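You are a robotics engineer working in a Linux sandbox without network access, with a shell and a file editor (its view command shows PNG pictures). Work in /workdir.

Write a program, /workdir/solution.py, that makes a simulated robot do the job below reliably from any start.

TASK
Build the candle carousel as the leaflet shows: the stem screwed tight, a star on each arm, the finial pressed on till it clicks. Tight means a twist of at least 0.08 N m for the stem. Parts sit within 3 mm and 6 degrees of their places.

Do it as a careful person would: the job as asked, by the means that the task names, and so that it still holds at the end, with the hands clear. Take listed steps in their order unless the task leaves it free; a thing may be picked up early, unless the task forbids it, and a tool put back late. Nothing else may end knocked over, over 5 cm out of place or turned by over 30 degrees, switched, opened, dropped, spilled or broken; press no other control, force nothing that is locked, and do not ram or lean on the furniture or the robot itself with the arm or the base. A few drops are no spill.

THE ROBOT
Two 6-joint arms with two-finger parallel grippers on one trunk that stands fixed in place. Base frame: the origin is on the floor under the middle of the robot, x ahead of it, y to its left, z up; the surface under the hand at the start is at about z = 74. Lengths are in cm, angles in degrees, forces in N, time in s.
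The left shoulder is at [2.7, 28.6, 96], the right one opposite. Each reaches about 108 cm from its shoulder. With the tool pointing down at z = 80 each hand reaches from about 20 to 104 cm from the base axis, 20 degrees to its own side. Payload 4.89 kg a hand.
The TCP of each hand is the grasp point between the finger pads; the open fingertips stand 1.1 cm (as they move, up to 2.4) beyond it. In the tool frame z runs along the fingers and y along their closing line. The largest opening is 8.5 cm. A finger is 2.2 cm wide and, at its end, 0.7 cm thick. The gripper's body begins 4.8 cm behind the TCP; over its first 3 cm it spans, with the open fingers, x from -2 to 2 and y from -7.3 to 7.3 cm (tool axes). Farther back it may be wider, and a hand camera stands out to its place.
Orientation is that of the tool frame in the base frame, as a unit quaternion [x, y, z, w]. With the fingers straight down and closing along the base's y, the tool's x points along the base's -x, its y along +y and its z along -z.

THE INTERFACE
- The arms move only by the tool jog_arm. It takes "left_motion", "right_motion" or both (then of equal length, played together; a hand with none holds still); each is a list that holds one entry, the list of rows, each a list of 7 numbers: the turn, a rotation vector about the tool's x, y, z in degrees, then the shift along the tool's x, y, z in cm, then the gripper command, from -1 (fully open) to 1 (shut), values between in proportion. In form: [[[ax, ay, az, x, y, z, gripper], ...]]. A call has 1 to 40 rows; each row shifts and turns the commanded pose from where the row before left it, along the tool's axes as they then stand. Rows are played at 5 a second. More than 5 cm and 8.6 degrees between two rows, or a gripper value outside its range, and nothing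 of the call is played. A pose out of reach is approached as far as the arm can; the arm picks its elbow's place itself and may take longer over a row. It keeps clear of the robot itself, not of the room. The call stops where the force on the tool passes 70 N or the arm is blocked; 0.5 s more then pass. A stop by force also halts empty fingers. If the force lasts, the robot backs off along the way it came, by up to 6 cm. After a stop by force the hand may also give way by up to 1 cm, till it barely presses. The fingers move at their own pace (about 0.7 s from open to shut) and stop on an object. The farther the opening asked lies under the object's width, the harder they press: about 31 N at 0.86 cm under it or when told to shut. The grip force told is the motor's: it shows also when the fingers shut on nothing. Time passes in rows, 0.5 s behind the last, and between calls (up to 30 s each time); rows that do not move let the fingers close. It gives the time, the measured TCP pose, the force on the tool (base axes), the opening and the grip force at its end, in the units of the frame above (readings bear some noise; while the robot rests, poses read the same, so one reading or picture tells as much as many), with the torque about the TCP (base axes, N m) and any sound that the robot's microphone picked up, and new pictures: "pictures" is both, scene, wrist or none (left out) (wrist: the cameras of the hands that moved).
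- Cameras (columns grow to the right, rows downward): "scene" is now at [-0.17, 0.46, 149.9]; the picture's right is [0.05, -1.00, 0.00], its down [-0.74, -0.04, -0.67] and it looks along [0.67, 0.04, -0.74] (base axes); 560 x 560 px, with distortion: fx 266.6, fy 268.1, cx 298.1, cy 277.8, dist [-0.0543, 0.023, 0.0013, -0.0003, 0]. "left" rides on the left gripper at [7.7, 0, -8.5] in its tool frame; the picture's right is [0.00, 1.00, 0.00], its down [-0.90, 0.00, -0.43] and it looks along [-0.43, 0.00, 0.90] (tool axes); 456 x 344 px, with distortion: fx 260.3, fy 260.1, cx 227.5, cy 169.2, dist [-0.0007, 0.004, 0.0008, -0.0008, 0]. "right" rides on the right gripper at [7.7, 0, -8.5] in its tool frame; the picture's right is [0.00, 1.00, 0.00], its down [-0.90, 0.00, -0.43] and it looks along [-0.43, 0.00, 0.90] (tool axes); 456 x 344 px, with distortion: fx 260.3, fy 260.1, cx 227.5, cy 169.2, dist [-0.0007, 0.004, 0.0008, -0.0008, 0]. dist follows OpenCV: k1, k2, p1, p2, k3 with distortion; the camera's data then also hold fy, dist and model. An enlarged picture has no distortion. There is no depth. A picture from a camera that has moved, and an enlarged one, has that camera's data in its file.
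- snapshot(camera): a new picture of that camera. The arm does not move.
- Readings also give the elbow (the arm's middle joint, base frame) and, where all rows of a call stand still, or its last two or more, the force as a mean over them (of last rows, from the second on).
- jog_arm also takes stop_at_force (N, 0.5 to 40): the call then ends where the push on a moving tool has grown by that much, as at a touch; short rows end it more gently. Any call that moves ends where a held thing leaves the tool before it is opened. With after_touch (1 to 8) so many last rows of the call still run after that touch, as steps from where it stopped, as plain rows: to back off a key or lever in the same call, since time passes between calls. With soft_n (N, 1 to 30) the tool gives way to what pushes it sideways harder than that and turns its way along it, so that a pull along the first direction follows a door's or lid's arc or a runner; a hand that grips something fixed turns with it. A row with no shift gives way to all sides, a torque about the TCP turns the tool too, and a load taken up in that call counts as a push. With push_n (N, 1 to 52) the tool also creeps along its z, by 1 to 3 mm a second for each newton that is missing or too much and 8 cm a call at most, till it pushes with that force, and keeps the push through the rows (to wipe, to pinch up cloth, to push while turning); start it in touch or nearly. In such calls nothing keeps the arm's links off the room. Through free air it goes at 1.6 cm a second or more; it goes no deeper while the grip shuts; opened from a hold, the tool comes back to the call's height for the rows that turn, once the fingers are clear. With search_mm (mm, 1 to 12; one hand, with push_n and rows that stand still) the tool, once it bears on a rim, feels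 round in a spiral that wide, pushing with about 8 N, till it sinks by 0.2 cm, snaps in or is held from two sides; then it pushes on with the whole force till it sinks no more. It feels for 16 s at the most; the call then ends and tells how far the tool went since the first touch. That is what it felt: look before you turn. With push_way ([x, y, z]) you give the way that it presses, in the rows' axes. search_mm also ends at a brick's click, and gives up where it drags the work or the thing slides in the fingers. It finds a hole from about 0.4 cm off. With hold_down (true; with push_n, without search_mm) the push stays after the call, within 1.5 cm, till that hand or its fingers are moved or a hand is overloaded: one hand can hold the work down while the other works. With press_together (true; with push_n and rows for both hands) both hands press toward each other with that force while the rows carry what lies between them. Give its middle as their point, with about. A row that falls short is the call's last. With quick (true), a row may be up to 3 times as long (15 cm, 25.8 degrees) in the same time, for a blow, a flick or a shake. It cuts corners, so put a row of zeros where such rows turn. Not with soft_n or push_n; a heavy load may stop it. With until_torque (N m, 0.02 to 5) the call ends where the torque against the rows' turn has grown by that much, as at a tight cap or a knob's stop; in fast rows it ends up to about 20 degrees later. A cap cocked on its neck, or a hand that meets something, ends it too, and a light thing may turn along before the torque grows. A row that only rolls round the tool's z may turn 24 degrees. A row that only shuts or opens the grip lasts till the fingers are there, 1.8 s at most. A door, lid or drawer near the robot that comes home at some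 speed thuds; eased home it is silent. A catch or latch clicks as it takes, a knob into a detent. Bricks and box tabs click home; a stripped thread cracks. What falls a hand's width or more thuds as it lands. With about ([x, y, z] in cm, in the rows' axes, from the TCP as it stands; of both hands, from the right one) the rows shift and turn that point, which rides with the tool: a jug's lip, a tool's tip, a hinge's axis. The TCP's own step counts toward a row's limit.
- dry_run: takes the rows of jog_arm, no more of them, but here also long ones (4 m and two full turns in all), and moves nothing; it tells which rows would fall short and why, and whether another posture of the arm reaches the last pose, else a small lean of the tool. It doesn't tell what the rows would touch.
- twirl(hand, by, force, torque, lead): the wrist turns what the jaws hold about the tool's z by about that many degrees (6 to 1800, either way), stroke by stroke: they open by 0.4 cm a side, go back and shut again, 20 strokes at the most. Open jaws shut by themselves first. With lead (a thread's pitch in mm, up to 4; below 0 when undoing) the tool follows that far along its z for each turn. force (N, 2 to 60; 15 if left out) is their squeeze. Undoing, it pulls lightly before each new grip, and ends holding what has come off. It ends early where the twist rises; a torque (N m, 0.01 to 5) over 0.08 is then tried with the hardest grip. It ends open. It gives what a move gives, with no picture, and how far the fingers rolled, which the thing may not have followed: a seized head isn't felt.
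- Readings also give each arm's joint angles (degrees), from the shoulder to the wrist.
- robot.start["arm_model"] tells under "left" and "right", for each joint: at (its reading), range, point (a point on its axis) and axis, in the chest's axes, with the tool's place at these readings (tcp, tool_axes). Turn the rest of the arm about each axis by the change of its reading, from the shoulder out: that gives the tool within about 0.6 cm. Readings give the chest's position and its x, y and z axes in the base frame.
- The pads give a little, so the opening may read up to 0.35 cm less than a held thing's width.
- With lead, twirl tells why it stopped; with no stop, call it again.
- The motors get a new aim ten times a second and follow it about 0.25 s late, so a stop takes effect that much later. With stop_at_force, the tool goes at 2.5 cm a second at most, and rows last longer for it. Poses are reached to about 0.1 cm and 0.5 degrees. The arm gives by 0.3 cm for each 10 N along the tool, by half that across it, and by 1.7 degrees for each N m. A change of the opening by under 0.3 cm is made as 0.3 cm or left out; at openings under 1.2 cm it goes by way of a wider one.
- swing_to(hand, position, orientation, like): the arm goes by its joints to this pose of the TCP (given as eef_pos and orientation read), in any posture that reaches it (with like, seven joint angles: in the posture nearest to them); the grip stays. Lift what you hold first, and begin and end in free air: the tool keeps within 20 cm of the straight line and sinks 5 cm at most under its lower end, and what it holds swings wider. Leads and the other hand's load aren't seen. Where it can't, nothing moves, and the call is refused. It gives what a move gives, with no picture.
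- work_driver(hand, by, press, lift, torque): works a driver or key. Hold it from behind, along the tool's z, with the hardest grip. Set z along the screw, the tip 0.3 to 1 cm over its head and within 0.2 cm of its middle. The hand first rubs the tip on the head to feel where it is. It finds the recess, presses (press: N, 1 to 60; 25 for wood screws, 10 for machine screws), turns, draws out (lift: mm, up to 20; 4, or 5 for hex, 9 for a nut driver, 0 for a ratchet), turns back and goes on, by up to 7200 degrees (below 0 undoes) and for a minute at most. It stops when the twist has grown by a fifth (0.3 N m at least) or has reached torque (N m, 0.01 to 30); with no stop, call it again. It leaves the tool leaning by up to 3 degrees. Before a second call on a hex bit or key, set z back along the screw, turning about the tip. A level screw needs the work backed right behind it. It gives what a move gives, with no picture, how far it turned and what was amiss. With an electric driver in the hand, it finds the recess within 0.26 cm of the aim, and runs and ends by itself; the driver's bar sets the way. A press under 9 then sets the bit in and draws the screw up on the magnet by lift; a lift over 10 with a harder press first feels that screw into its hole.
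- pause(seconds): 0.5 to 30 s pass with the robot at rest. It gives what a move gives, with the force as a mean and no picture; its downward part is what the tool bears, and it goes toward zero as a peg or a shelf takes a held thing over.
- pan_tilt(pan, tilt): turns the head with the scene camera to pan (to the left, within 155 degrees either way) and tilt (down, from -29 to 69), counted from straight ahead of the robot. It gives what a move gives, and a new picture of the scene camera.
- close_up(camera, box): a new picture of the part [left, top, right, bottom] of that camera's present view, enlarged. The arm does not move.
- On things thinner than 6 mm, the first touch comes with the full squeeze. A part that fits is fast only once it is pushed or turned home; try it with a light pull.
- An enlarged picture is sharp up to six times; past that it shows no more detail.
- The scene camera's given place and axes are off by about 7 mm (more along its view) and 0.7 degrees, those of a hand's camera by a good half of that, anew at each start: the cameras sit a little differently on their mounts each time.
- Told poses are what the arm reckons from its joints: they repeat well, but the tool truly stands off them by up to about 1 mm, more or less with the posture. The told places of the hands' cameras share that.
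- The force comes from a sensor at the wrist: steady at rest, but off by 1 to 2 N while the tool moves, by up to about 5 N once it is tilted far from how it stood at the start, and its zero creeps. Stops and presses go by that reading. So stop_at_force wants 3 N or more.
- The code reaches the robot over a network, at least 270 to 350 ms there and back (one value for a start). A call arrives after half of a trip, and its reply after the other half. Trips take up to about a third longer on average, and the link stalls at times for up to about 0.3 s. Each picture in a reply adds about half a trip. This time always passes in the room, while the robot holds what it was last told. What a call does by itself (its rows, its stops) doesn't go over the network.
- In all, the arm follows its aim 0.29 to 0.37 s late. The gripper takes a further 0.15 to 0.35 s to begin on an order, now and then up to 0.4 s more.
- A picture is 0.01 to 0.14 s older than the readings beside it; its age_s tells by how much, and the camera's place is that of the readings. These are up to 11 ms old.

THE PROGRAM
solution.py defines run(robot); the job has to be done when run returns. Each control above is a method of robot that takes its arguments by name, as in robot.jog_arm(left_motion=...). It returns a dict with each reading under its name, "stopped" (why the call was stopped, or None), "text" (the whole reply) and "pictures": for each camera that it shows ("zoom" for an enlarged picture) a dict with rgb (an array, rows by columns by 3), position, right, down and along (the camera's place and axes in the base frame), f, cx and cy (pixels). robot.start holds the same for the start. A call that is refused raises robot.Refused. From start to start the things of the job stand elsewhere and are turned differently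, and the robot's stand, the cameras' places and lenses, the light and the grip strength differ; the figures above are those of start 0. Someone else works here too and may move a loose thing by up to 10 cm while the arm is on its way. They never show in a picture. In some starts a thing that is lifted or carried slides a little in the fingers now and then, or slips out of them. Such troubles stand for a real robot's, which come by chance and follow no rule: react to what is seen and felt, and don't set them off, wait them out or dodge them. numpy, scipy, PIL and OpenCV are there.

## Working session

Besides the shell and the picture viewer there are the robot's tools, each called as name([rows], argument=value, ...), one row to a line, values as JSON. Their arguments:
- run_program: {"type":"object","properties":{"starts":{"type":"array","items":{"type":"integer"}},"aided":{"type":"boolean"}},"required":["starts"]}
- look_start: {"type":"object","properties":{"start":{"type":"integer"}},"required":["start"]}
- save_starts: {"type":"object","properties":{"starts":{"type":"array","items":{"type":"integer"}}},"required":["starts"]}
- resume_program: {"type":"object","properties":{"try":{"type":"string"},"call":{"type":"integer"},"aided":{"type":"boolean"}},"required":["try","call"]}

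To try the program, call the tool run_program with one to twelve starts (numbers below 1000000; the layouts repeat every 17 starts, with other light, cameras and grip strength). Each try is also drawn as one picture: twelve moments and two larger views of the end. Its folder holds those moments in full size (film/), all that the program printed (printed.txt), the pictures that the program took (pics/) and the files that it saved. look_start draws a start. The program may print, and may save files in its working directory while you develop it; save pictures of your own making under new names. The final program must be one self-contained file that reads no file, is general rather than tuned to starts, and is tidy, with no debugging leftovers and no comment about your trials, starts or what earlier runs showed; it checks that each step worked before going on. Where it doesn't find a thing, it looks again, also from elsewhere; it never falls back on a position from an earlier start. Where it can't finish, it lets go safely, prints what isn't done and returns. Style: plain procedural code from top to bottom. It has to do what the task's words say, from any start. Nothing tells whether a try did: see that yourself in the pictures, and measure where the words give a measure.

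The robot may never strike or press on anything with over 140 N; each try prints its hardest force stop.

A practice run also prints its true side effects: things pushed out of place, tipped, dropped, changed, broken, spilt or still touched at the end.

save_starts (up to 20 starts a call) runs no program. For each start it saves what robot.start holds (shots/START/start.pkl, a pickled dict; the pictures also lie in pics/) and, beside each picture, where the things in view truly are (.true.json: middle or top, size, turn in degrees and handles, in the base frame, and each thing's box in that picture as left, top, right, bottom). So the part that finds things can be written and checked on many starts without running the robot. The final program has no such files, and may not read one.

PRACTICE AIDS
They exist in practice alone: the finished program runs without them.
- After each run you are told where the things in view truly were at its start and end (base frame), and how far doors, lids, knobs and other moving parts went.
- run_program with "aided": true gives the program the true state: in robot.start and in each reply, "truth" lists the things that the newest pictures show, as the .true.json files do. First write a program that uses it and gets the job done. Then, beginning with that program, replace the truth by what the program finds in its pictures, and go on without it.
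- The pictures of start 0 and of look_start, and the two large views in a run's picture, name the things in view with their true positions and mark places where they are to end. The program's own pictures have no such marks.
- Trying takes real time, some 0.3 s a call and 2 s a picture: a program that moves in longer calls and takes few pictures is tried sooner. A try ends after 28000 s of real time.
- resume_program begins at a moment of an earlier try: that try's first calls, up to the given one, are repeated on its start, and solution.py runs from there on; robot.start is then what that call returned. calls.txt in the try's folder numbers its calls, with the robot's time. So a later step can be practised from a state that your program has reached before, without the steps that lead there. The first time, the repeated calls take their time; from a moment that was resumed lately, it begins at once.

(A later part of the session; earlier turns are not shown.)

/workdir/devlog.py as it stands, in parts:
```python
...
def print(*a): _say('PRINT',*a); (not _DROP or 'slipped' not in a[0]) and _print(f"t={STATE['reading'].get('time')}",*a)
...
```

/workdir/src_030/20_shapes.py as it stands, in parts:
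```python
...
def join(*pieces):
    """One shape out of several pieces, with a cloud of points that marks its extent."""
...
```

run_program(starts=[87,88,89,90,91,92,93,94,95,96,97,98])

```text
start 87: the program ran to its end; ended at 707 s after 295 calls; force stops 0; side effects: none; picture: runs/031_start87/film.png
truly, at the start (base frame, cm): carousel base middle [87.7, -7.7, 75.3], turned -76.0 degrees; red tea light middle [73.9, -13.9, 74.7], turned -162.0 degrees; red tea light middle [76.3, -24.8, 74.7], turned 169.0 degrees; red tea light middle [83.9, -35.4, 74.7], turned 169.0 degrees; three-armed crown middle [92.3, 24.8, 76.1], turned -102.0 degrees; star charm middle [94.1, -24.4, 78.9], turned -169.0 degrees; star charm middle [95.4, -31.2, 78.9], turned -169.0 degrees; star charm middle [96.7, -38.1, 78.9], turned -169.0 degrees; fan wheel middle [96.3, 36.2, 76.4], turned -102.0 degrees; stem middle [91.9, 14.6, 82.7], turned 168.0 degrees; finial middle [76.0, -42.6, 75.3], turned 159.0 degrees; peg board middle [94.1, 25.4, 75.4], turned -102.0 degrees
truly, at the end (base frame, cm): carousel base middle [71.2, -2.0, 75.3], turned -76.0 degrees; red tea light middle [75.5, -1.0, 75.6], turned -148.0 degrees; red tea light middle [68.2, 1.2, 75.6], turned 168.0 degrees; red tea light middle [69.9, -6.3, 75.6], turned -162.0 degrees; three-armed crown middle [69.6, -2.3, 86.5], turned -77.0 degrees; star charm middle [75.7, -6.7, 84.7], turned -46.0 degrees; star charm middle [64.8, -3.5, 84.7], turned -167.0 degrees; star charm middle [73.0, 4.3, 84.7], turned 74.0 degrees; fan wheel middle [71.2, -2.0, 88.6], turned -136.0 degrees; stem middle [71.2, -2.0, 83.2], turned 154.0 degrees; finial middle [71.2, -2.0, 91.2], turned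 -158.0 degrees; peg board middle [94.1, 25.4, 75.4], turned -102.0 degrees; star stand middle [95.6, -31.2, 77.6], turned -79.0 degrees
Setback: the base was not where the fingers came down.
The carousel is built.

start 88: the program ran to its end; ended at 1361 s after 493 calls; force stops 0; side effects: none; picture: runs/031_start88/film.png
truly, at the start (base frame, cm): carousel base middle [85.6, -3.9, 75.3], turned -65.0 degrees; red tea light middle [75.9, -19.1, 74.7], turned 153.0 degrees; red tea light middle [76.1, -26.0, 74.7], turned 165.0 degrees; red tea light middle [75.8, -37.3, 74.7], turned -145.0 degrees; three-armed crown middle [89.3, 24.1, 76.1], turned -64.0 degrees; star charm middle [94.9, -27.4, 78.9], turned 167.0 degrees; star charm middle [93.4, -34.3, 78.9], turned 167.0 degrees; star charm middle [91.8, -41.1, 78.9], turned 167.0 degrees; fan wheel middle [85.5, 35.6, 76.4], turned -64.0 degrees; stem middle [95.1, 15.8, 82.7], turned -154.0 degrees; finial middle [71.4, -31.1, 75.3], turned -178.0 degrees; star stand middle [93.6, -34.3, 77.6], turned -103.0 degrees
truly, at the end (base frame, cm): carousel base middle [71.5, -1.9, 75.3], turned -75.0 degrees; red tea light middle [75.8, -0.8, 75.6], turned 137.0 degrees; red tea light middle [68.5, 1.2, 75.6], turned 164.0 degrees; red tea light middle [70.3, -6.2, 75.6], turned -115.0 degrees; three-armed crown middle [70.0, -2.3, 86.5], turned -75.0 degrees; star charm middle [93.6, -28.1, 75.5], turned 167.0 degrees; star charm middle [65.3, -3.6, 84.4], turned -167.0 degrees; star charm middle [73.4, 4.4, 84.6], turned 74.0 degrees; fan wheel middle [85.5, 35.6, 76.4], turned -64.0 degrees; stem middle [71.5, -1.9, 83.2], turned -168.0 degrees; finial middle [71.4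, -31.1, 75.3], turned -178.0 degrees; peg board middle [90.3, 25.7, 75.4], turned -64.0 degrees; star stand middle [93.6, -34.3, 77.6], turned -103.0 degrees
Setback: the stem did not tighten.
Setback: the stem did not tighten.
Setback: the star slipped out of the fingers.
Setback: no grip on the star is in reach.
Setback: no grip on the star is in reach.
Setback: no grip on the star is in reach.
Setback: no grip on the star is in reach.
Setback: no grip on the star is in reach.
Not done: the stars, the fan, the finial

start 89: the program ran to its end; ended at 674 s after 296 calls; force stops 0; side effects: none; picture: runs/031_start89/film.png
truly, at the start (base frame, cm): carousel base middle [88.6, -3.5, 75.3], turned -77.0 degrees; red tea light middle [71.6, -14.9, 74.7], turned -145.0 degrees; red tea light middle [80.8, -27.5, 74.7], turned -163.0 degrees; red tea light middle [71.4, -32.5, 74.7], turned 154.0 degrees; three-armed crown middle [82.1, 21.2, 76.1], turned -100.0 degrees; star charm middle [95.3, -22.3, 78.9], turned 177.0 degrees; star charm middle [94.9, -29.3, 78.9], turned 177.0 degrees; star charm middle [94.5, -36.3, 78.9], turned 177.0 degrees; fan wheel middle [85.7, 32.8, 76.4], turned -100.0 degrees; stem middle [82.0, 11.1, 82.7], turned 170.0 degrees; finial middle [87.2, -46.0, 75.3], turned 148.0 degrees; peg board middle [83.9, 21.9, 75.4], turned -100.0 degrees; star stand middle [95.1, -29.3, 77.6], turned -93.0 degrees
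truly, at the end (base frame, cm): carousel base middle [71.6, -2.0, 75.3], turned -92.0 degrees; red tea light middle [75.9, -2.2, 75.6], turned -147.0 degrees; red tea light middle [69.2, -5.8, 75.6], turned -150.0 degrees; red tea light middle [69.5, 1.8, 75.6], turned 137.0 degrees; three-armed crown middle [69.9, -2.0, 86.5], turned -92.0 degrees; star charm middle [74.6, -7.8, 84.7], turned -61.0 degrees; star charm middle [65.0, -1.8, 84.7], turned 177.0 degrees; star charm middle [75.0, 3.6, 84.7], turned 57.0 degrees; fan wheel middle [71.5, -2.0, 88.6], turned -121.0 degrees; stem middle [71.6, -2.0, 83.2], turned 169.0 degrees; finial middle [71.6, -2.0, 91.2], turned -169.0 degrees; peg board middle [83.9, 21.9, 75.4], turned -100.0 degrees; star stand middle [95.1, -29.3, 77.6], turned -93.0 degrees
The carousel is built.

start 90: the program ran to its end; ended at 682 s after 295 calls; force stops 0; side effects: none; picture: runs/031_start90/film.png
truly, at the start (base frame, cm): carousel base middle [88.8, -4.9, 75.3], turned -83.0 degrees; red tea light middle [72.6, -10.2, 74.7], turned 165.0 degrees; red tea light middle [73.0, -23.8, 74.7], turned 178.0 degrees; red tea light middle [81.1, -31.6, 74.7], turned -180.0 degrees; three-armed crown middle [75.7, 20.8, 76.1], turned -96.0 degrees; star charm middle [91.3, -23.2, 78.9], turned -178.0 degrees; star charm middle [91.5, -30.2, 78.9], turned -178.0 degrees; star charm middle [91.8, -37.2, 78.9], turned -178.0 degrees; fan wheel middle [78.5, 32.5, 76.4], turned -96.0 degrees; stem middle [76.2, 10.7, 82.7], turned 174.0 degrees; finial middle [78.6, -44.1, 75.3], turned 157.0 degrees; peg board middle [77.4, 21.6, 75.4], turned -96.0 degrees; star stand middle [91.7, -30.2, 77.6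], turned -88.0 degrees
truly, at the end (base frame, cm): carousel base middle [71.3, -2.0, 75.3], turned -83.0 degrees; red tea light middle [69.6, -6.1, 75.6], turned 157.0 degrees; red tea light middle [68.7, 1.5, 75.6], turned 170.0 degrees; red tea light middle [75.7, -1.5, 75.6], turned -158.0 degrees; three-armed crown middle [69.7, -2.2, 86.5], turned -84.0 degrees; star charm middle [75.2, -7.3, 84.7], turned -54.0 degrees; star charm middle [64.8, -2.7, 84.7], turned -176.0 degrees; star charm middle [74.0, 4.0, 84.7], turned 66.0 degrees; fan wheel middle [71.3, -2.0, 88.6], turned -129.0 degrees; stem middle [71.3, -2.0, 83.2], turned 169.0 degrees; finial middle [71.3, -2.0, 91.2], turned -166.0 degrees; peg board middle [77.4, 21.6, 75.4], turned -96.0 degrees; star stand middle [91.7, -30.2, 77.6], turned -88.0 degrees
The carousel is built.

start 91: the program ran to its end; ended at 672 s after 276 calls; force stops 0; side effects: none; picture: runs/031_start91/film.png
truly, at the start (base frame, cm): carousel base middle [87.1, -4.4, 75.3], turned -65.0 degrees; red tea light middle [81.9, -18.1, 74.7], turned -161.0 degrees; red tea light middle [77.0, -24.5, 74.7], turned -174.0 degrees; red tea light middle [84.0, -24.6, 74.7], turned -158.0 degrees; three-armed crown middle [82.8, 19.8, 76.1], turned -96.0 degrees; star charm middle [93.8, -28.7, 78.9], turned -175.0 degrees; star charm middle [94.5, -35.6, 78.9], turned -175.0 degrees; star charm middle [95.1, -42.6, 78.9], turned -175.0 degrees; fan wheel middle [85.7, 31.5, 76.4], turned -96.0 degrees; stem middle [83.3, 9.6, 82.7], turned 174.0 degrees; finial middle [77.0, -29.3, 75.3], turned 168.0 degrees; star stand middle [94.6, -35.6, 77.6], turned -85.0 degrees; peg board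 middle [84.5, 20.6, 75.4], turned -96.0 degrees
truly, at the end (base frame, cm): carousel base middle [71.2, -2.1, 75.3], turned -68.0 degrees; red tea light middle [67.8, 0.7, 75.6], turned -169.0 degrees; red tea light middle [70.6, -6.5, 75.6], turned -93.0 degrees; red tea light middle [75.3, -0.4, 75.6], turned -121.0 degrees; three-armed crown middle [69.7, -2.6, 86.5], turned -70.0 degrees; star charm middle [76.2, -6.2, 84.7], turned -38.0 degrees; star charm middle [65.0, -4.3, 84.7], turned -161.0 degrees; star charm middle [72.3, 4.5, 84.7], turned 81.0 degrees; fan wheel middle [71.2, -2.1, 88.6], turned -130.0 degrees; stem middle [71.2, -2.1, 83.2], turned 166.0 degrees; finial middle [71.2, -2.1, 91.2], turned -169.0 degrees; peg board middle [84.5, 20.6, 75.4], turned -96.0 degrees; star stand middle [94.6, -35.6, 77.6], turned -85.0 degrees
The carousel is built.

start 92: the program ran to its end; ended at 696 s after 293 calls; force stops 0; side effects: none; picture: runs/031_start92/film.png
truly, at the start (base frame, cm): carousel base middle [88.9, -5.7, 75.3], turned -114.0 degrees; red tea light middle [75.5, -13.9, 74.7], turned -155.0 degrees; red tea light middle [83.3, -27.4, 74.7], turned -168.0 degrees; red tea light middle [74.5, -35.3, 74.7], turned 165.0 degrees; three-armed crown middle [90.4, 23.1, 76.1], turned -66.0 degrees; star charm middle [93.9, -21.4, 78.9], turned -179.0 degrees; star charm middle [94.1, -28.4, 78.9], turned -179.0 degrees; star charm middle [94.2, -35.4, 78.9], turned -179.0 degrees; fan wheel middle [87.1, 34.7, 76.4], turned -66.0 degrees; stem middle [95.9, 14.6, 82.7], turned -156.0 degrees; finial middle [88.7, -42.3, 75.3], turned 153.0 degrees; peg board middle [91.5, 24.7, 75.4], turned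 -66.0 degrees
truly, at the end (base frame, cm): carousel base middle [71.3, -1.9, 75.3], turned -113.0 degrees; red tea light middle [70.8, 2.4, 75.6], turned -119.0 degrees; red tea light middle [67.7, -4.5, 75.6], turned -147.0 degrees; red tea light middle [75.2, -3.7, 75.6], turned -173.0 degrees; three-armed crown middle [69.8, -1.3, 86.5], turned -113.0 degrees; star charm middle [72.0, -8.4, 84.7], turned -82.0 degrees; star charm middle [65.3, 0.7, 84.7], turned 155.0 degrees; star charm middle [76.5, 2.0, 84.7], turned 35.0 degrees; fan wheel middle [71.3, -1.9, 88.6], turned -98.0 degrees; stem middle [71.3, -1.9, 83.2], turned -163.0 degrees; finial middle [71.3, -1.9, 91.2], turned 174.0 degrees; peg board middle [91.5, 24.7, 75.4], turned -66.0 degrees; star stand middle [94.2, -28.4, 77.6], turned -89.0 degrees
Setback: the base was not where the fingers came down.
The carousel is built.

start 93: the program ran to its end; ended at 1007 s after 419 calls; force stops 0; side effects: none; picture: runs/031_start93/film.png
truly, at the start (base frame, cm): carousel base middle [85.4, -4.6, 75.3], turned -91.0 degrees; red tea light middle [79.4, -18.9, 74.7], turned 174.0 degrees; red tea light middle [86.5, -27.0, 74.7], turned 165.0 degrees; red tea light middle [70.6, -21.8, 74.7], turned -149.0 degrees; three-armed crown middle [91.2, 23.5, 76.1], turned -114.0 degrees; star charm middle [99.1, -22.9, 78.9], turned 166.0 degrees; star charm middle [97.4, -29.7, 78.9], turned 166.0 degrees; star charm middle [95.6, -36.5, 78.9], turned 166.0 degrees; fan wheel middle [97.5, 33.8, 76.4], turned -114.0 degrees; stem middle [88.5, 13.7, 82.7], turned 156.0 degrees; finial middle [85.2, -43.2, 75.3], turned -173.0 degrees; peg board middle [93.0,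 23.8, 75.4], turned -114.0 degrees
truly, at the end (base frame, cm): carousel base middle [71.2, -2.0, 75.3], turned -91.0 degrees; red tea light middle [69.0, -5.9, 75.6], turned -175.0 degrees; red tea light middle [75.6, -2.1, 75.6], turned 179.0 degrees; red tea light middle [69.1, 1.9, 75.6], turned -168.0 degrees; three-armed crown middle [69.6, -1.9, 86.5], turned -92.0 degrees; star charm middle [64.6, -1.8, 84.7], turned 176.0 degrees; star charm middle [74.7, 3.6, 84.7], turned 58.0 degrees; star charm middle [74.3, -7.7, 84.7], turned -62.0 degrees; fan wheel middle [71.3, -2.0, 88.6], turned -151.0 degrees; stem middle [71.2, -2.0, 83.2], turned 140.0 degrees; finial middle [71.2, -2.0, 91.2], turned -143.0 degrees; peg board middle [93.0, 23.8, 75.4], turned -114.0 degrees; star stand middle [97.5, -29.7, 77.6], turned -104.0 degrees
Setback: the star slipped out of the fingers.
Setback: no grip on the star is in reach.
Setback: the star slipped out of the fingers.
The carousel is built.

start 94: the program ran to its end; ended at 662 s after 278 calls; force stops 0; side effects: none; picture: runs/031_start94/film.png
truly, at the start (base frame, cm): carousel base middle [89.3, -8.0, 75.3], turned -90.0 degrees; red tea light middle [74.0, -16.4, 74.7], turned -153.0 degrees; red tea light middle [83.7, -27.4, 74.7], turned 150.0 degrees; red tea light middle [75.0, -27.4, 74.7], turned -150.0 degrees; three-armed crown middle [89.7, 19.5, 76.1], turned -66.0 degrees; star charm middle [94.9, -21.5, 78.9], turned 178.0 degrees; star charm middle [94.7, -28.5, 78.9], turned 178.0 degrees; star charm middle [94.5, -35.5, 78.9], turned 178.0 degrees; fan wheel middle [86.3, 31.1, 76.4], turned -66.0 degrees; stem middle [95.3, 11.0, 82.7], turned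 -156.0 degrees; finial middle [80.8, -44.6, 75.3], turned -179.0 degrees; peg board middle [90.8, 21.0, 75.4], turned -66.0 degrees
truly, at the end (base frame, cm): carousel base middle [71.5, -2.0, 75.3], turned -92.0 degrees; red tea light middle [75.8, -2.1, 75.6], turned -155.0 degrees; red tea light middle [69.1, -5.7, 75.6], turned 164.0 degrees; red tea light middle [69.4, 1.9, 75.6], turned -167.0 degrees; three-armed crown middle [69.9, -1.9, 86.5], turned -92.0 degrees; star charm middle [74.6, -7.7, 84.7], turned -62.0 degrees; star charm middle [64.9, -1.7, 84.7], turned 177.0 degrees; star charm middle [74.9, 3.7, 84.7], turned 57.0 degrees; fan wheel middle [71.4, -1.9, 88.6], turned -92.0 degrees; stem middle [71.5, -2.0, 83.2], turned -158.0 degrees; finial middle [71.5, -2.0, 91.2], turned -136.0 degrees; peg board middle [90.8, 21.0, 75.4], turned -66.0 degrees; star stand middle [94.9, -28.5, 77.6], turned -92.0 degrees
The carousel is built.

start 95: the program ran to its end; ended at 665 s after 288 calls; force stops 0; side effects: none; picture: runs/031_start95/film.png
truly, at the start (base frame, cm): carousel base middle [90.9, -7.8, 75.3], turned -89.0 degrees; red tea light middle [74.6, -11.7, 74.7], turned -170.0 degrees; red tea light middle [83.4, -23.2, 74.7], turned 166.0 degrees; red tea light middle [83.9, -34.6, 74.7], turned 169.0 degrees; three-armed crown middle [77.1, 20.3, 76.1], turned -65.0 degrees; star charm middle [93.2, -27.3, 78.9], turned -179.0 degrees; star charm middle [93.3, -34.3, 78.9], turned -179.0 degrees; star charm middle [93.4, -41.3, 78.9], turned -179.0 degrees; fan wheel middle [73.6, 31.9, 76.4], turned -65.0 degrees; stem middle [82.8, 11.9, 82.7], turned -155.0 degrees; finial middle [78.9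, -34.4, 75.3], turned -165.0 degrees; peg board middle [78.2, 21.9, 75.4], turned -65.0 degrees; star stand middle [93.5, -34.3, 77.6], turned -89.0 degrees
truly, at the end (base frame, cm): carousel base middle [72.6, 0.1, 75.3], turned -89.0 degrees; red tea light middle [70.4, -3.8, 75.6], turned -170.0 degrees; red tea light middle [70.3, 3.9, 75.6], turned 152.0 degrees; red tea light middle [77.0, 0.2, 75.6], turned -175.0 degrees; three-armed crown middle [71.0, 0.1, 86.5], turned -89.0 degrees; star charm middle [75.9, -5.5, 84.7], turned -59.0 degrees; star charm middle [66.0, 0.0, 84.7], turned 179.0 degrees; star charm middle [75.8, 5.8, 84.7], turned 60.0 degrees; fan wheel middle [72.6, 0.0, 88.6], turned -104.0 degrees; stem middle [72.6, 0.1, 83.2], turned -170.0 degrees; finial middle [72.6, 0.1, 91.2], turned -149.0 degrees; peg board middle [78.2, 21.9, 75.4], turned -65.0 degrees; star stand middle [93.5, -34.3, 77.6], turned -89.0 degrees
The carousel is built.

start 96: the program ran to its end; ended at 750 s after 317 calls; force stops 0; side effects: none; picture: runs/031_start96/film.png
truly, at the start (base frame, cm): carousel base middle [85.5, -5.9, 75.3], turned -57.0 degrees; red tea light middle [79.8, -21.2, 74.7], turned 169.0 degrees; red tea light middle [77.2, -28.9, 74.7], turned 170.0 degrees; red tea light middle [85.3, -39.6, 74.7], turned -172.0 degrees; three-armed crown middle [88.5, 19.3, 76.1], turned -101.0 degrees; star charm middle [93.4, -24.5, 78.9], turned -178.0 degrees; star charm middle [93.6, -31.5, 78.9], turned -178.0 degrees; star charm middle [93.9, -38.4, 78.9], turned -178.0 degrees; fan wheel middle [92.5, 30.7, 76.4], turned -101.0 degrees; stem middle [88.1, 9.2, 82.7], turned 169.0 degrees;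 finial middle [79.4, -40.6, 75.3], turned 169.0 degrees; star stand middle [93.8, -31.4, 77.6], turned -88.0 degrees; peg board middle [90.3, 19.9, 75.4], turned -101.0 degrees
truly, at the end (base frame, cm): carousel base middle [71.1, -2.0, 75.3], turned -58.0 degrees; red tea light middle [71.3, -6.4, 75.6], turned -144.0 degrees; red tea light middle [74.8, 0.4, 75.6], turned -170.0 degrees; red tea light middle [67.2, 0.0, 75.6], turned -139.0 degrees; three-armed crown middle [71.1, -0.4, 86.5], turned -179.0 degrees; star charm middle [76.9, -5.1, 84.7], turned -28.0 degrees; star charm middle [65.5, -5.4, 84.7], turned -148.0 degrees; star charm middle [70.9, 4.6, 84.7], turned 91.0 degrees; fan wheel middle [71.1, -2.0, 88.6], turned -134.0 degrees; stem middle [71.1, -2.0, 83.2], turned 158.0 degrees; finial middle [71.1, -2.0, 91.2], turned -158.0 degrees; peg board middle [90.3, 19.9, 75.4], turned -101.0 degrees; star stand middle [93.8, -31.4, 77.6], turned -88.0 degrees
Setback: the tea light was not where the fingers came down.
The carousel is built.

start 97: the program ran to its end; ended at 679 s after 284 calls; force stops 0; side effects: none; picture: runs/031_start97/film.png
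truly, at the start (base frame, cm): carousel base middle [89.8, -5.5, 75.3], turned -65.0 degrees; red tea light middle [82.3, -20.0, 74.7], turned 159.0 degrees; red tea light middle [76.6, -26.8, 74.7], turned -174.0 degrees; red tea light middle [76.8, -37.3, 74.7], turned -148.0 degrees; three-armed crown middle [82.7, 23.7, 76.1], turned -91.0 degrees; star charm middle [91.5, -21.2, 78.9], turned -169.0 degrees; star charm middle [92.8, -28.1, 78.9], turned -169.0 degrees; star charm middle [94.2, -35.0, 78.9], turned -169.0 degrees; fan wheel middle [84.5, 35.7, 76.4], turned -91.0 degrees; stem middle [84.1, 13.7, 82.7], turned 179.0 degrees; finial middle [88.8, -42.7, 75.3], turned -155.0 degrees; peg board middle [84.3, 24.7, 75.4], turned -91.0 degrees; star stand middle [93.0, -28.1, 77.6], turned -79.0 degrees
truly, at the end (base frame, cm): carousel base middle [71.6, -2.0, 75.3], turned -81.0 degrees; red tea light middle [75.9, -1.4, 75.6], turned -177.0 degrees; red tea light middle [68.8, 1.4, 75.6], turned -177.0 degrees; red tea light middle [69.9, -6.1, 75.6], turned -124.0 degrees; three-armed crown middle [70.0, -2.3, 86.5], turned -81.0 degrees; star charm middle [75.7, -7.1, 84.7], turned -50.0 degrees; star charm middle [65.0, -3.1, 84.7], turned -170.0 degrees; star charm middle [73.9, 4.1, 84.7], turned 69.0 degrees; fan wheel middle [71.6, -2.0, 88.6], turned -110.0 degrees; stem middle [71.6, -2.0, 83.2], turned 173.0 degrees; finial middle [71.6, -2.0, 91.2], turned -116.0 degrees; peg board middle [84.3, 24.7, 75.4], turned -91.0 degrees; star stand middle [93.0, -28.1, 77.6], turned -79.0 degrees
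The carousel is built.

start 98: the program ran to its end; ended at 693 s after 281 calls; force stops 0; side effects: none; picture: runs/031_start98/film.png
truly, at the start (base frame, cm): carousel base middle [86.5, -4.1, 75.3], turned -69.0 degrees; red tea light middle [71.8, -10.0, 74.7], turned -161.0 degrees; red tea light middle [78.2, -27.3, 74.7], turned 143.0 degrees; red tea light middle [82.1, -35.6, 74.7], turned 158.0 degrees; three-armed crown middle [89.2, 24.1, 76.1], turned -101.0 degrees; star charm middle [94.1, -26.3, 78.9], turned -175.0 degrees; star charm middle [94.8, -33.2, 78.9], turned -175.0 degrees; star charm middle [95.4, -40.2, 78.9], turned -175.0 degrees; fan wheel middle [93.1, 35.5, 76.4], turned -101.0 degrees; stem middle [88.8, 14.0, 82.7], turned 169.0 degrees; finial middle [84.9, -45.5, 75.3], turned 152.0 degrees; star stand middle [94.9, -33.2, 77.6], turned -85.0 degrees; peg board middle [91.0, 24.7, 75.4], turned -101.0 degrees
truly, at the end (base frame, cm): carousel base middle [71.3, 0.1, 75.3], turned -83.0 degrees; red tea light middle [68.7, 3.6, 75.6], turned -142.0 degrees; red tea light middle [69.6, -4.0, 75.6], turned 166.0 degrees; red tea light middle [75.7, 0.6, 75.6], turned -180.0 degrees; three-armed crown middle [69.7, -0.1, 86.5], turned -84.0 degrees; star charm middle [75.2, -5.2, 84.7], turned -53.0 degrees; star charm middle [64.8, -0.6, 84.7], turned -175.0 degrees; star charm middle [74.0, 6.1, 84.7], turned 66.0 degrees; fan wheel middle [71.4, 0.1, 88.6], turned -128.0 degrees; stem middle [71.3, 0.1, 83.2], turned 161.0 degrees; finial middle [71.3, 0.1, 91.2], turned -170.0 degrees; peg board middle [91.0, 24.7, 75.4], turned -101.0 degrees; star stand middle [94.9, -33.2, 77.6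], turned -85.0 degrees
The carousel is built.
```

```bash
cd /workdir; cp solution.py old/solution_031.py; ls runs/031_start88 runs/031_start88/pics | head -30; grep -n "twirl" runs/031_start88/calls.txt | cut -c1-300; sed -n 115,150p runs/031_start88/calls.txt | cut -c1-200
```

```text
runs/031_start88:
calls.txt
film
film.png
pics
printed.txt
solution.py

runs/031_start88/pics:
000_left.json
000_left.png
000_right.json
000_right.png
000_scene.json
000_scene.png
002_left.json
002_left.png
003_zoom.json
003_zoom.png
004_zoom.json
004_zoom.png
008_right.json
008_right.png
009_zoom.json
009_zoom.png
010_zoom.json
010_zoom.png
015_left.json
015_left.png
016_right.json
119:119 271.3 s twirl
120:120 343.6 s twirl
121:121 410.0 s twirl
122:122 480.3 s twirl
131:131 565.6 s twirl
140:140 609.5 s twirl
115 202.5 s jog_arm
116 206.8 s jog_arm
117 207.1 s close_up
118 208.9 s jog_arm
119 271.3 s twirl
120 343.6 s twirl
121 410.0 s twirl
122 480.3 s twirl
123 481.4 s jog_arm
124 483.7 s jog_arm
125 484.0 s close_up
126 489.8 s jog_arm
127 494.1 s jog_arm
128 494.3 s close_up
129 496.0 s jog_arm
130 497.5 s jog_arm
131 565.6 s twirl
132 566.7 s jog_arm
133 569.0 s jog_arm
134 569.3 s close_up
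135 571.8 s jog_arm
136 576.1 s jog_arm
137 576.3 s close_up
138 578.0 s jog_arm
139 579.5 s jog_arm
140 609.5 s twirl
141 610.6 s jog_arm
142 612.9 s jog_arm
143 613.2 s close_up
144 614.2 s close_up
145 618.5 s jog_arm
146 619.8 s jog_arm
147 620.1 s snapshot
148 620.5 s snapshot
149 624.5 s jog_arm
150 624.8 s close_up
```

View /workdir/runs/031_start88/film.png

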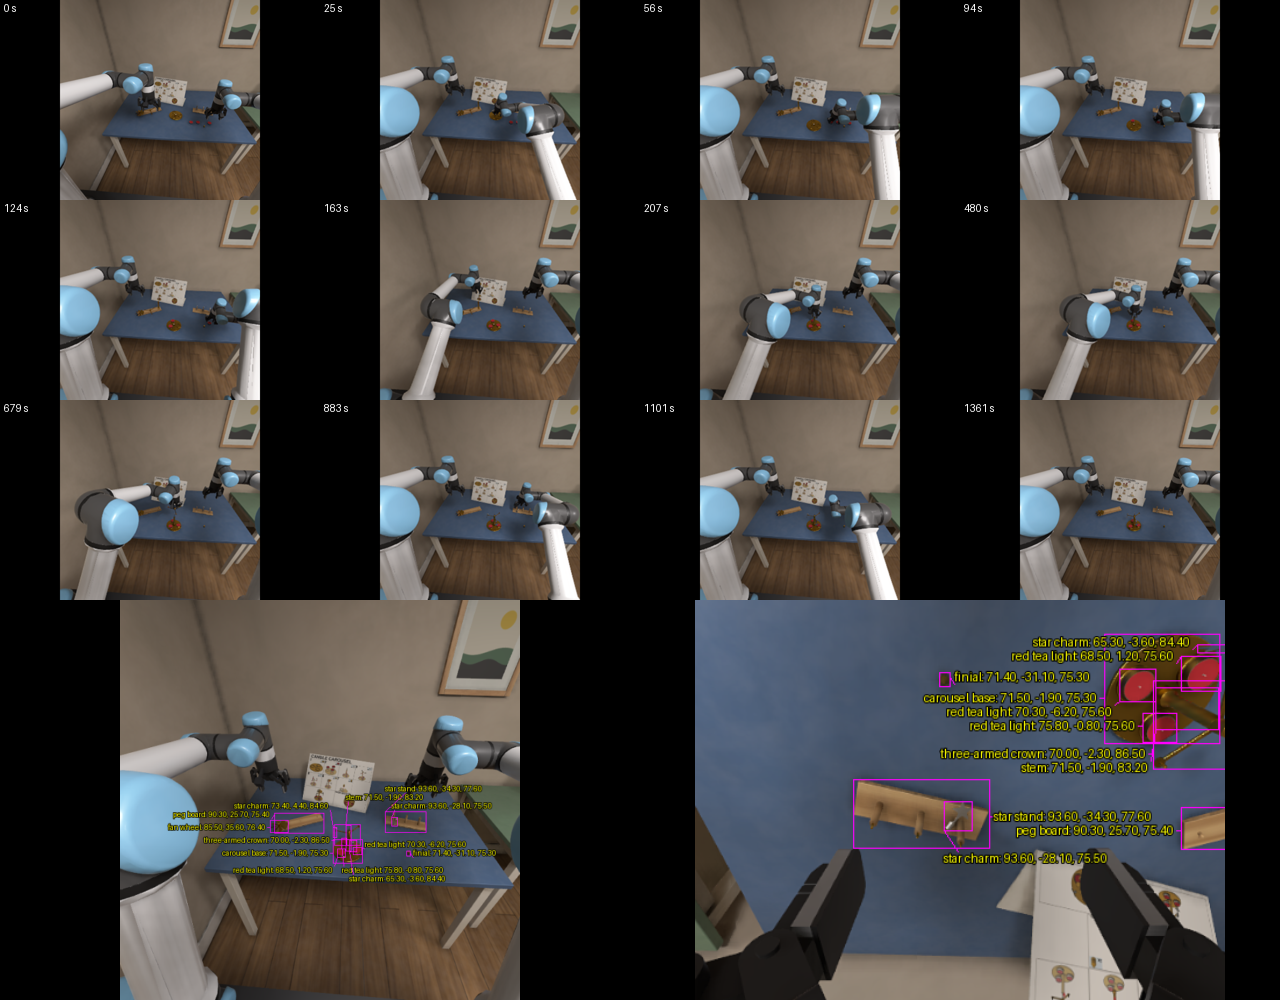

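```bash
cd /workdir && cat > t_twirl.py <<'E'
import glob,re,collections
C=collections.Counter()
for f in sorted(glob.glob('runs/0[12][0-9]_start*/log.txt')+glob.glob('runs/030*/log.txt')):
    L=[l for l in open(f) if ' twirl ' in l]
    if not L: continue
    s=[]
    for l in L:
        r=re.search(r"rolled: ([\d.-]+)",l); k=re.search(r"strokes: (\d+)",l); st=re.search(r"stopped: ([^']*)",l)
        s.append(f"{float(r.group(1)):.0f}/{k.group(1)}"+('' if not st else '!' if 'asked for' in st.group(1) else '['+st.group(1)+']'))
    C[len(L)]+=1
    if len(L)>2 or any('[' in x for x in s): print(f,' '.join(s))
print(C)
E
python3 t_twirl.py; cat runs/031_start88/pics/117_zoom.json | head -c 600
```

```text
runs/015_start5/log.txt 1050/7 418/7 662/10!
runs/017_start3/log.txt 1050/7 638/6 178/4!
runs/022_start5/log.txt 1060/7 419/7 840/6 193/4!
runs/024_start41/log.txt 1050/7 458/8 182/5!
runs/028_start65/log.txt 1050/7 418/7 392/7!
Counter({2: 123, 3: 4, 4: 1})cat: runs/031_start88/pics/117_zoom.json: No such file or directory
```

```bash
cd /workdir && cat > solution.py <<'E'
def run(robot):
    for k in range(6):
        r = robot.twirl(hand="left", by=1440, force=15, torque=0.15, lead=1.0)
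        print(k, r["time"], r["left_eef_pos"], r["left_wrist_force"], r["left_torque"], r["left_finger_gap"], r["stopped"])
        print([l for l in r["text"].split("\n") if not l.startswith(("left_", "right_", "chest", "head", "time"))])
        print([(t["name"], t.get("middle"), t.get("turn")) if isinstance(t, dict) and "name" in t else t for t in r.get("truth", [])][:0])
        if r["stopped"]:
            break
E
```

```text
(no output)
```

resume_program(try="031_start88", call=118, aided=true)

```text
start 88: the program ran to its end; ended at 446 s after 4 calls; force stops 0; side effects: none; picture: runs/032_start88/film.png
truly, at the start (base frame, cm): carousel base middle [85.6, -3.9, 75.3], turned -65.0 degrees; red tea light middle [75.9, -19.1, 74.7], turned 153.0 degrees; red tea light middle [76.1, -26.0, 74.7], turned 165.0 degrees; red tea light middle [75.8, -37.3, 74.7], turned -145.0 degrees; three-armed crown middle [89.3, 24.1, 76.1], turned -64.0 degrees; star charm middle [94.9, -27.4, 78.9], turned 167.0 degrees; star charm middle [93.4, -34.3, 78.9], turned 167.0 degrees; star charm middle [91.8, -41.1, 78.9], turned 167.0 degrees; fan wheel middle [85.5, 35.6, 76.4], turned -64.0 degrees; stem middle [95.1, 15.8, 82.7], turned -154.0 degrees; finial middle [71.4, -31.1, 75.3], turned -178.0 degrees; star stand middle [93.6, -34.3, 77.6], turned -103.0 degrees
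truly, at the end (base frame, cm): carousel base middle [71.6, -1.9, 75.3], turned -75.0 degrees; red tea light middle [75.8, -0.8, 75.6], turned 138.0 degrees; red tea light middle [68.5, 1.2, 75.6], turned 165.0 degrees; red tea light middle [70.4, -6.2, 75.6], turned -115.0 degrees; three-armed crown middle [89.3, 24.1, 76.1], turned -64.0 degrees; star charm middle [94.9, -27.4, 78.9], turned 167.0 degrees; star charm middle [93.4, -34.3, 78.9], turned 167.0 degrees; star charm middle [91.8, -41.1, 78.9], turned 167.0 degrees; fan wheel middle [85.5, 35.6, 76.4], turned -64.0 degrees; stem middle [71.6, -1.9, 83.2], turned -168.0 degrees; finial middle [71.4, -31.1, 75.3], turned -178.0 degrees; peg board middle [90.3, 25.7, 75.4], turned -64.0 degrees; star stand middle [93.6, -34.3, 77.6], turned -103.0 degrees
0 271.6 [71.5, -2.01, 86.65] [0.0, -0.1, 0.4] [0.05, 0.0, -0.02] 2.43 None
['fingers rolled: 1050.0', 'strokes: 7']
[]
1 351.8 [71.51, -2.05, 86.69] [-0.5, 0.0, 0.7] [0.03, -0.06, 0.0] 2.43 None
['fingers rolled: 657.0', 'strokes: 8']
[]
2 414.9 [71.55, -2.01, 86.65] [-0.6, -0.1, 0.0] [0.06, -0.11, -0.02] 2.43 None
['fingers rolled: 562.0', 'strokes: 7']
[]
3 446.2 [71.43, -2.0, 86.56] [0.0, -0.6, 0.4] [0.11, -0.02, -0.01] 2.43 the twist at the wrist rose to the torque asked for
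['fingers rolled: 198.0', 'strokes: 4', 'stopped: the twist at the wrist rose to the torque asked for']
[]
```

```bash
cd /workdir && cat > solution.py <<'E'
def run(robot):
    def show(tag, r):
        print(tag, r["time"], r["left_eef_pos"], r["left_wrist_force"], r["left_torque"], r["left_finger_gap"], r["left_grip_force"], r["stopped"])
    show("open", robot.pause(seconds=1))
    show("shut", robot.jog_arm(left_motion=[[[0, 0, 0, 0, 0, 0, 1]] * 3]))
    show("rest", robot.pause(seconds=1))
    for k in range(10):
        show(f"roll {3 * k + 3}", robot.jog_arm(left_motion=[[[0, 0, 1.5, 0, 0, 0, 1]] * 2]))
E
ls runs/031_start88/pics | sed -n '150,400p' | grep png | tr '\n' ' '
```

```text
237_zoom.png 247_zoom.png 248_zoom.png 256_zoom.png 259_zoom.png 260_zoom.png 262_zoom.png 265_zoom.png 271_zoom.png 272_zoom.png 278_zoom.png 281_zoom.png 282_zoom.png 284_zoom.png 288_zoom.png 298_left.png 299_right.png 301_zoom.png 303_zoom.png 305_zoom.png 308_zoom.png 310_zoom.png 312_zoom.png 314_zoom.png 316_left.png 317_right.png 319_zoom.png 321_zoom.png 323_zoom.png 325_left.png 326_right.png 328_zoom.png 330_zoom.png 332_zoom.png 334_left.png 335_right.png 338_zoom.png 340_zoom.png 342_zoom.png 344_left.png 345_right.png 347_zoom.png 349_zoom.png 351_zoom.png 355_left.png 356_right.png 358_zoom.png 360_zoom.png 363_zoom.png 365_zoom.png 367_zoom.png 369_zoom.png 371_zoom.png 373_left.png 374_right.png 376_zoom.png 378_zoom.png 380_zoom.png 382_left.png 383_right.png 385_zoom.png 387_zoom.png 389_zoom.png 392_left.png 393_right.png 395_zoom.png 397_zoom.png 399_zoom.png 401_left.png 402_right.png 404_zoom.png 406_zoom.png 408_zoom.png 412_left.png 413_right.png 415_zoom.png 417_zoom.png 420_zoom.png 422_zoom.png 424_zoom.png 426_zoom.png 428_zoom.png 430_left.png 431_right.png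 433_zoom.png 435_zoom.png 437_zoom.png 439_left.png 440_right.png 442_zoom.png 444_zoom.png 446_zoom.png 448_left.png 449_right.png 452_zoom.png 454_zoom.png 456_zoom.png 458_left.png 459_right.png 461_zoom.png 463_zoom.png 465_zoom.png 469_left.png 470_right.png 472_zoom.png 474_zoom.png 476_zoom.png 479_zoom.png 481_zoom.png 483_zoom.png 485_zoom.png 487_left.png 488_right.png 490_zoom.png 492_zoom.png 494_zoom.png 496_left.png 497_right.png 499_zoom.png 501_zoom.png 503_zoom.png 505_left.png 506_right.png 508_zoom.png 510_zoom.png 512_zoom.png 
```

resume_program(try="031_start88", call=120, aided=true)

```text
start 88: the program ran to its end; ended at 362 s after 13 calls; force stops 0; side effects: cc stem is still touched; picture: runs/033_start88/film.png
truly, at the start (base frame, cm): carousel base middle [85.6, -3.9, 75.3], turned -65.0 degrees; red tea light middle [75.9, -19.1, 74.7], turned 153.0 degrees; red tea light middle [76.1, -26.0, 74.7], turned 165.0 degrees; red tea light middle [75.8, -37.3, 74.7], turned -145.0 degrees; three-armed crown middle [89.3, 24.1, 76.1], turned -64.0 degrees; star charm middle [94.9, -27.4, 78.9], turned 167.0 degrees; star charm middle [93.4, -34.3, 78.9], turned 167.0 degrees; star charm middle [91.8, -41.1, 78.9], turned 167.0 degrees; fan wheel middle [85.5, 35.6, 76.4], turned -64.0 degrees; stem middle [95.1, 15.8, 82.7], turned -154.0 degrees; finial middle [71.4, -31.1, 75.3], turned -178.0 degrees; star stand middle [93.6, -34.3, 77.6], turned -103.0 degrees
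truly, at the end (base frame, cm): carousel base middle [71.5, -2.3, 75.4], turned -76.0 degrees; red tea light middle [75.7, -1.3, 75.7], turned 137.0 degrees; red tea light middle [68.4, 0.9, 75.7], turned 164.0 degrees; red tea light middle [70.2, -6.6, 75.7], turned -115.0 degrees; three-armed crown middle [89.3, 24.1, 76.1], turned -64.0 degrees; star charm middle [94.9, -27.4, 78.9], turned 167.0 degrees; star charm middle [93.4, -34.3, 78.9], turned 167.0 degrees; star charm middle [91.8, -41.1, 78.9], turned 167.0 degrees; stem middle [71.4, -2.4, 83.2], turned -169.0 degrees; finial middle [71.4, -31.1, 75.3], turned -178.0 degrees; peg board middle [90.3, 25.7, 75.4], turned -64.0 degrees; star stand middle [93.6, -34.3, 77.6], turned -103.0 degrees
open 345.4 [71.49, -2.03, 86.7] [-0.4, -0.6, 0.5] [0.11, -0.07, 0.0] 2.43 0.1 None
shut 347.3 [71.5, -2.03, 86.7] [-0.3, -0.1, 0.5] [0.07, -0.05, 0.0] 1.49 23.8 None
rest 349.1 [71.5, -2.03, 86.7] [-0.4, -0.1, 0.8] [0.08, -0.07, 0.02] 1.49 23.5 None
roll 3 350.4 [71.49, -2.03, 86.7] [-0.4, 0.0, 0.8] [0.03, -0.05, 0.11] 1.49 24.2 None
roll 6 351.6 [71.47, -2.02, 86.7] [0.1, 0.2, 0.8] [0.04, 0.02, 0.1] 1.49 24.2 None
roll 9 352.9 [71.46, -2.02, 86.7] [-0.7, 0.1, 0.1] [0.05, -0.06, 0.06] 1.49 23.7 None
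roll 12 354.2 [71.46, -2.02, 86.7] [-0.7, 0.4, 0.6] [-0.01, -0.11, 0.07] 1.49 23.7 None
roll 15 355.5 [71.46, -2.01, 86.7] [-0.4, 0.1, 0.6] [0.04, -0.08, 0.1] 1.49 23.4 None
roll 18 356.8 [71.46, -2.01, 86.7] [-0.3, -0.1, 0.9] [0.07, -0.07, 0.12] 1.49 23.7 None
roll 21 358.1 [71.47, -2.03, 86.7] [1.5, 4.6, 0.3] [0.09, -0.07, 0.1] 1.49 24.1 None
roll 24 359.4 [71.47, -2.11, 86.69] [3.8, 6.3, 0.6] [0.02, -0.07, 0.04] 1.49 23.8 None
roll 27 360.8 [71.35, -2.41, 86.7] [1.7, 5.2, 1.1] [0.01, -0.01, -0.02] 1.49 23.9 None
roll 30 362.1 [71.3, -2.51, 86.73] [3.7, 7.6, 1.3] [0.16, -0.16, -0.02] 1.49 24.2 None
```

```bash
cd /workdir && cp old/solution_031.py solution.py; cat > t_grip.py <<'E'
import glob,pickle,numpy as np,re
out=[]
for f in sorted(glob.glob('runs/02[45]_start*/rec.pkl')+glob.glob('runs/030*/rec.pkl')):
    R=pickle.load(open(f,'rb'))
    c=R['calls']; idx=[i for i,x in enumerate(c) if x[0]=='twirl']
    if not idx: continue
    g=c[idx[0]-1][2]['left_grip_force']
    def yaw(r):
        for t in r.get('truth',[]):
            if 'base' in str(t.get('name',t.get('what',''))): return t
    tw=[(re.search(r"rolled: ([\d.-]+)",c[i][2]['text']).group(1),re.search(r"strokes: (\d+)",c[i][2]['text']).group(1)) for i in idx]
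    print(f[5:16],g,tw)
E
python3 t_grip.py
```

```text
024_start34 21.9 [('1040.0', '7'), ('188.0', '4')]
024_start35 20.7 [('1060.0', '7'), ('218.0', '4')]
024_start36 42.8 [('1060.0', '7'), ('8.0', '2')]
024_start37 34.0 [('1050.0', '7'), ('19.0', '2')]
024_start38 43.6 [('1060.0', '7'), ('8.0', '2')]
024_start39 31.8 [('1050.0', '7'), ('19.0', '2')]
024_start40 34.8 [('1050.0', '7'), ('19.0', '2')]
024_start41 27.7 [('1050.0', '7'), ('458.0', '8'), ('182.0', '5')]
024_start42 23.4 [('1040.0', '7'), ('284.0', '4')]
024_start43 23.9 [('1050.0', '7'), ('67.0', '2')]
024_start44 25.4 [('1060.0', '7'), ('27.0', '2')]
024_start45 37.5 [('1050.0', '7'), ('18.0', '2')]
025_start35 20.8 [('1060.0', '7'), ('182.0', '4')]
025_start37 33.7 [('1060.0', '7'), ('9.0', '2')]
025_start38 44.1 [('1060.0', '7'), ('8.0', '2')]
025_start46 26.9 [('1060.0', '7'), ('34.0', '2')]
025_start47 38.8 [('1050.0', '7'), ('20.0', '2')]
025_start48 44.8 [('1050.0', '7'), ('18.0', '2')]
025_start49 33.5 [('1050.0', '7'), ('18.0', '2')]
025_start50 39.6 [('1060.0', '7'), ('9.0', '2')]
025_start51 38.0 [('1050.0', '7'), ('19.0', '2')]
025_start52 44.1 [('1060.0', '7'), ('9.0', '2')]
025_start53 26.4 [('1060.0', '7'), ('7.0', '2')]
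025_start54 35.8 [('1060.0', '7'), ('26.0', '2')]
030_start75 24.7 [('1050.0', '7'), ('18.0', '2')]
030_start76 31.5 [('1060.0', '7'), ('8.0', '2')]
030_start77 32.0 [('1060.0', '7'), ('8.0', '2')]
030_start78 25.3 [('1040.0', '7'), ('46.0', '2')]
030_start79 44.8 [('1050.0', '7'), ('19.0', '2')]
030_start80 24.9 [('1050.0', '7'), ('19.0', '2')]
030_start81 30.3 [('1050.0', '7'), ('36.0', '2')]
030_start82 39.7 [('1050.0', '7'), ('18.0', '2')]
030_start83 24.8 [('1050.0', '7'), ('330.0', '6')]
030_start84 25.9 [('1060.0', '7'), ('402.0', '7')]
030_start85 25.4 [('1050.0', '7'), ('39.0', '2')]
030_start86 31.4 [('1060.0', '7'), ('9.0', '2')]
```

```bash
cd /workdir && cat > t_grip.py <<'E'
import glob,pickle,numpy as np,re
out=[]
for f in sorted(glob.glob('runs/02[45]_start*/rec.pkl')+glob.glob('runs/030*/rec.pkl')):
    R=pickle.load(open(f,'rb'))
    c=R['calls']; idx=[i for i,x in enumerate(c) if x[0]=='twirl']
    if not idx: continue
    g=c[idx[0]-1][2]['left_grip_force']
    def rel(rng):
        for i in rng:
            T=c[i][2].get('truth')
            if T:
                if not out and i==rng[0]: pass
                return T
    a=rel(range(idx[0],0,-1)); b=rel(range(idx[-1]+3,len(c)))
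    out.append((g,f[5:16],a,b,idx))
print(str(out[0][2])[:1500])
pickle.dump(out,open('grip.pkl','wb'))
E
python3 t_grip.py
```

```text
[{'name': 'carousel base', 'centre': [74.1, -1.9, 75.3], 'size': [14.2, 14.2, 2.7], 'yaw': -91.0, 'tilt': 0, 'foot_top_z': [74.0, 76.7]}, {'name': 'red tea light', 'centre': [78.4, -2.0, 75.6], 'size': [3.8, 3.8, 1.5], 'yaw': 151.0, 'tilt': 0, 'foot_top_z': [74.9, 76.4]}, {'name': 'red tea light', 'centre': [72.0, 1.9, 75.6], 'size': [3.8, 3.8, 1.5], 'yaw': -168.0, 'tilt': 0, 'foot_top_z': [74.9, 76.4]}, {'name': 'red tea light', 'centre': [71.8, -5.7, 75.6], 'size': [3.8, 3.8, 1.5], 'yaw': -170.0, 'tilt': 0, 'foot_top_z': [74.9, 76.4]}, {'name': 'three-armed crown', 'centre': [80.8, 22.2, 76.1], 'size': [12.3, 10.8, 1.8], 'yaw': -93.0, 'tilt': 0, 'foot_top_z': [75.2, 77.0]}, {'name': 'star charm', 'centre': [92.9, -17.5, 78.9], 'size': [1.6, 3.4, 5.6], 'yaw': -175.0, 'tilt': 0, 'foot_top_z': [76.1, 81.7]}, {'name': 'star charm', 'centre': [93.5, -24.5, 78.9], 'size': [1.6, 3.4, 5.6], 'yaw': -175.0, 'tilt': 0, 'foot_top_z': [76.1, 81.7]}, {'name': 'star charm', 'centre': [94.0, -31.5, 78.9], 'size': [1.6, 3.4, 5.6], 'yaw': -175.0, 'tilt': 0, 'foot_top_z': [76.1, 81.7]}, {'name': 'fan wheel', 'centre': [83.1, 34.1, 76.4], 'size': [9.6, 9.6, 2.4], 'yaw': -93.0, 'tilt': 0, 'foot_top_z': [75.2, 77.6]}, {'name': 'stem', 'centre': [74.1, -1.9, 83.2], 'size': [2.2, 2.2, 15.1], 'yaw': -158.0, 'tilt': 0, 'foot_top_z': [75.6, 90.7]}, {'name': 'finial', 'centre': [78.0, -40.1, 75.3], 'size': [1.5, 1.5, 2.6], 'yaw': 167.0, 'tilt': 0, 'foot_top_z': [74.0, 76.6]}, {'name': 'peg board', 'ce
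```

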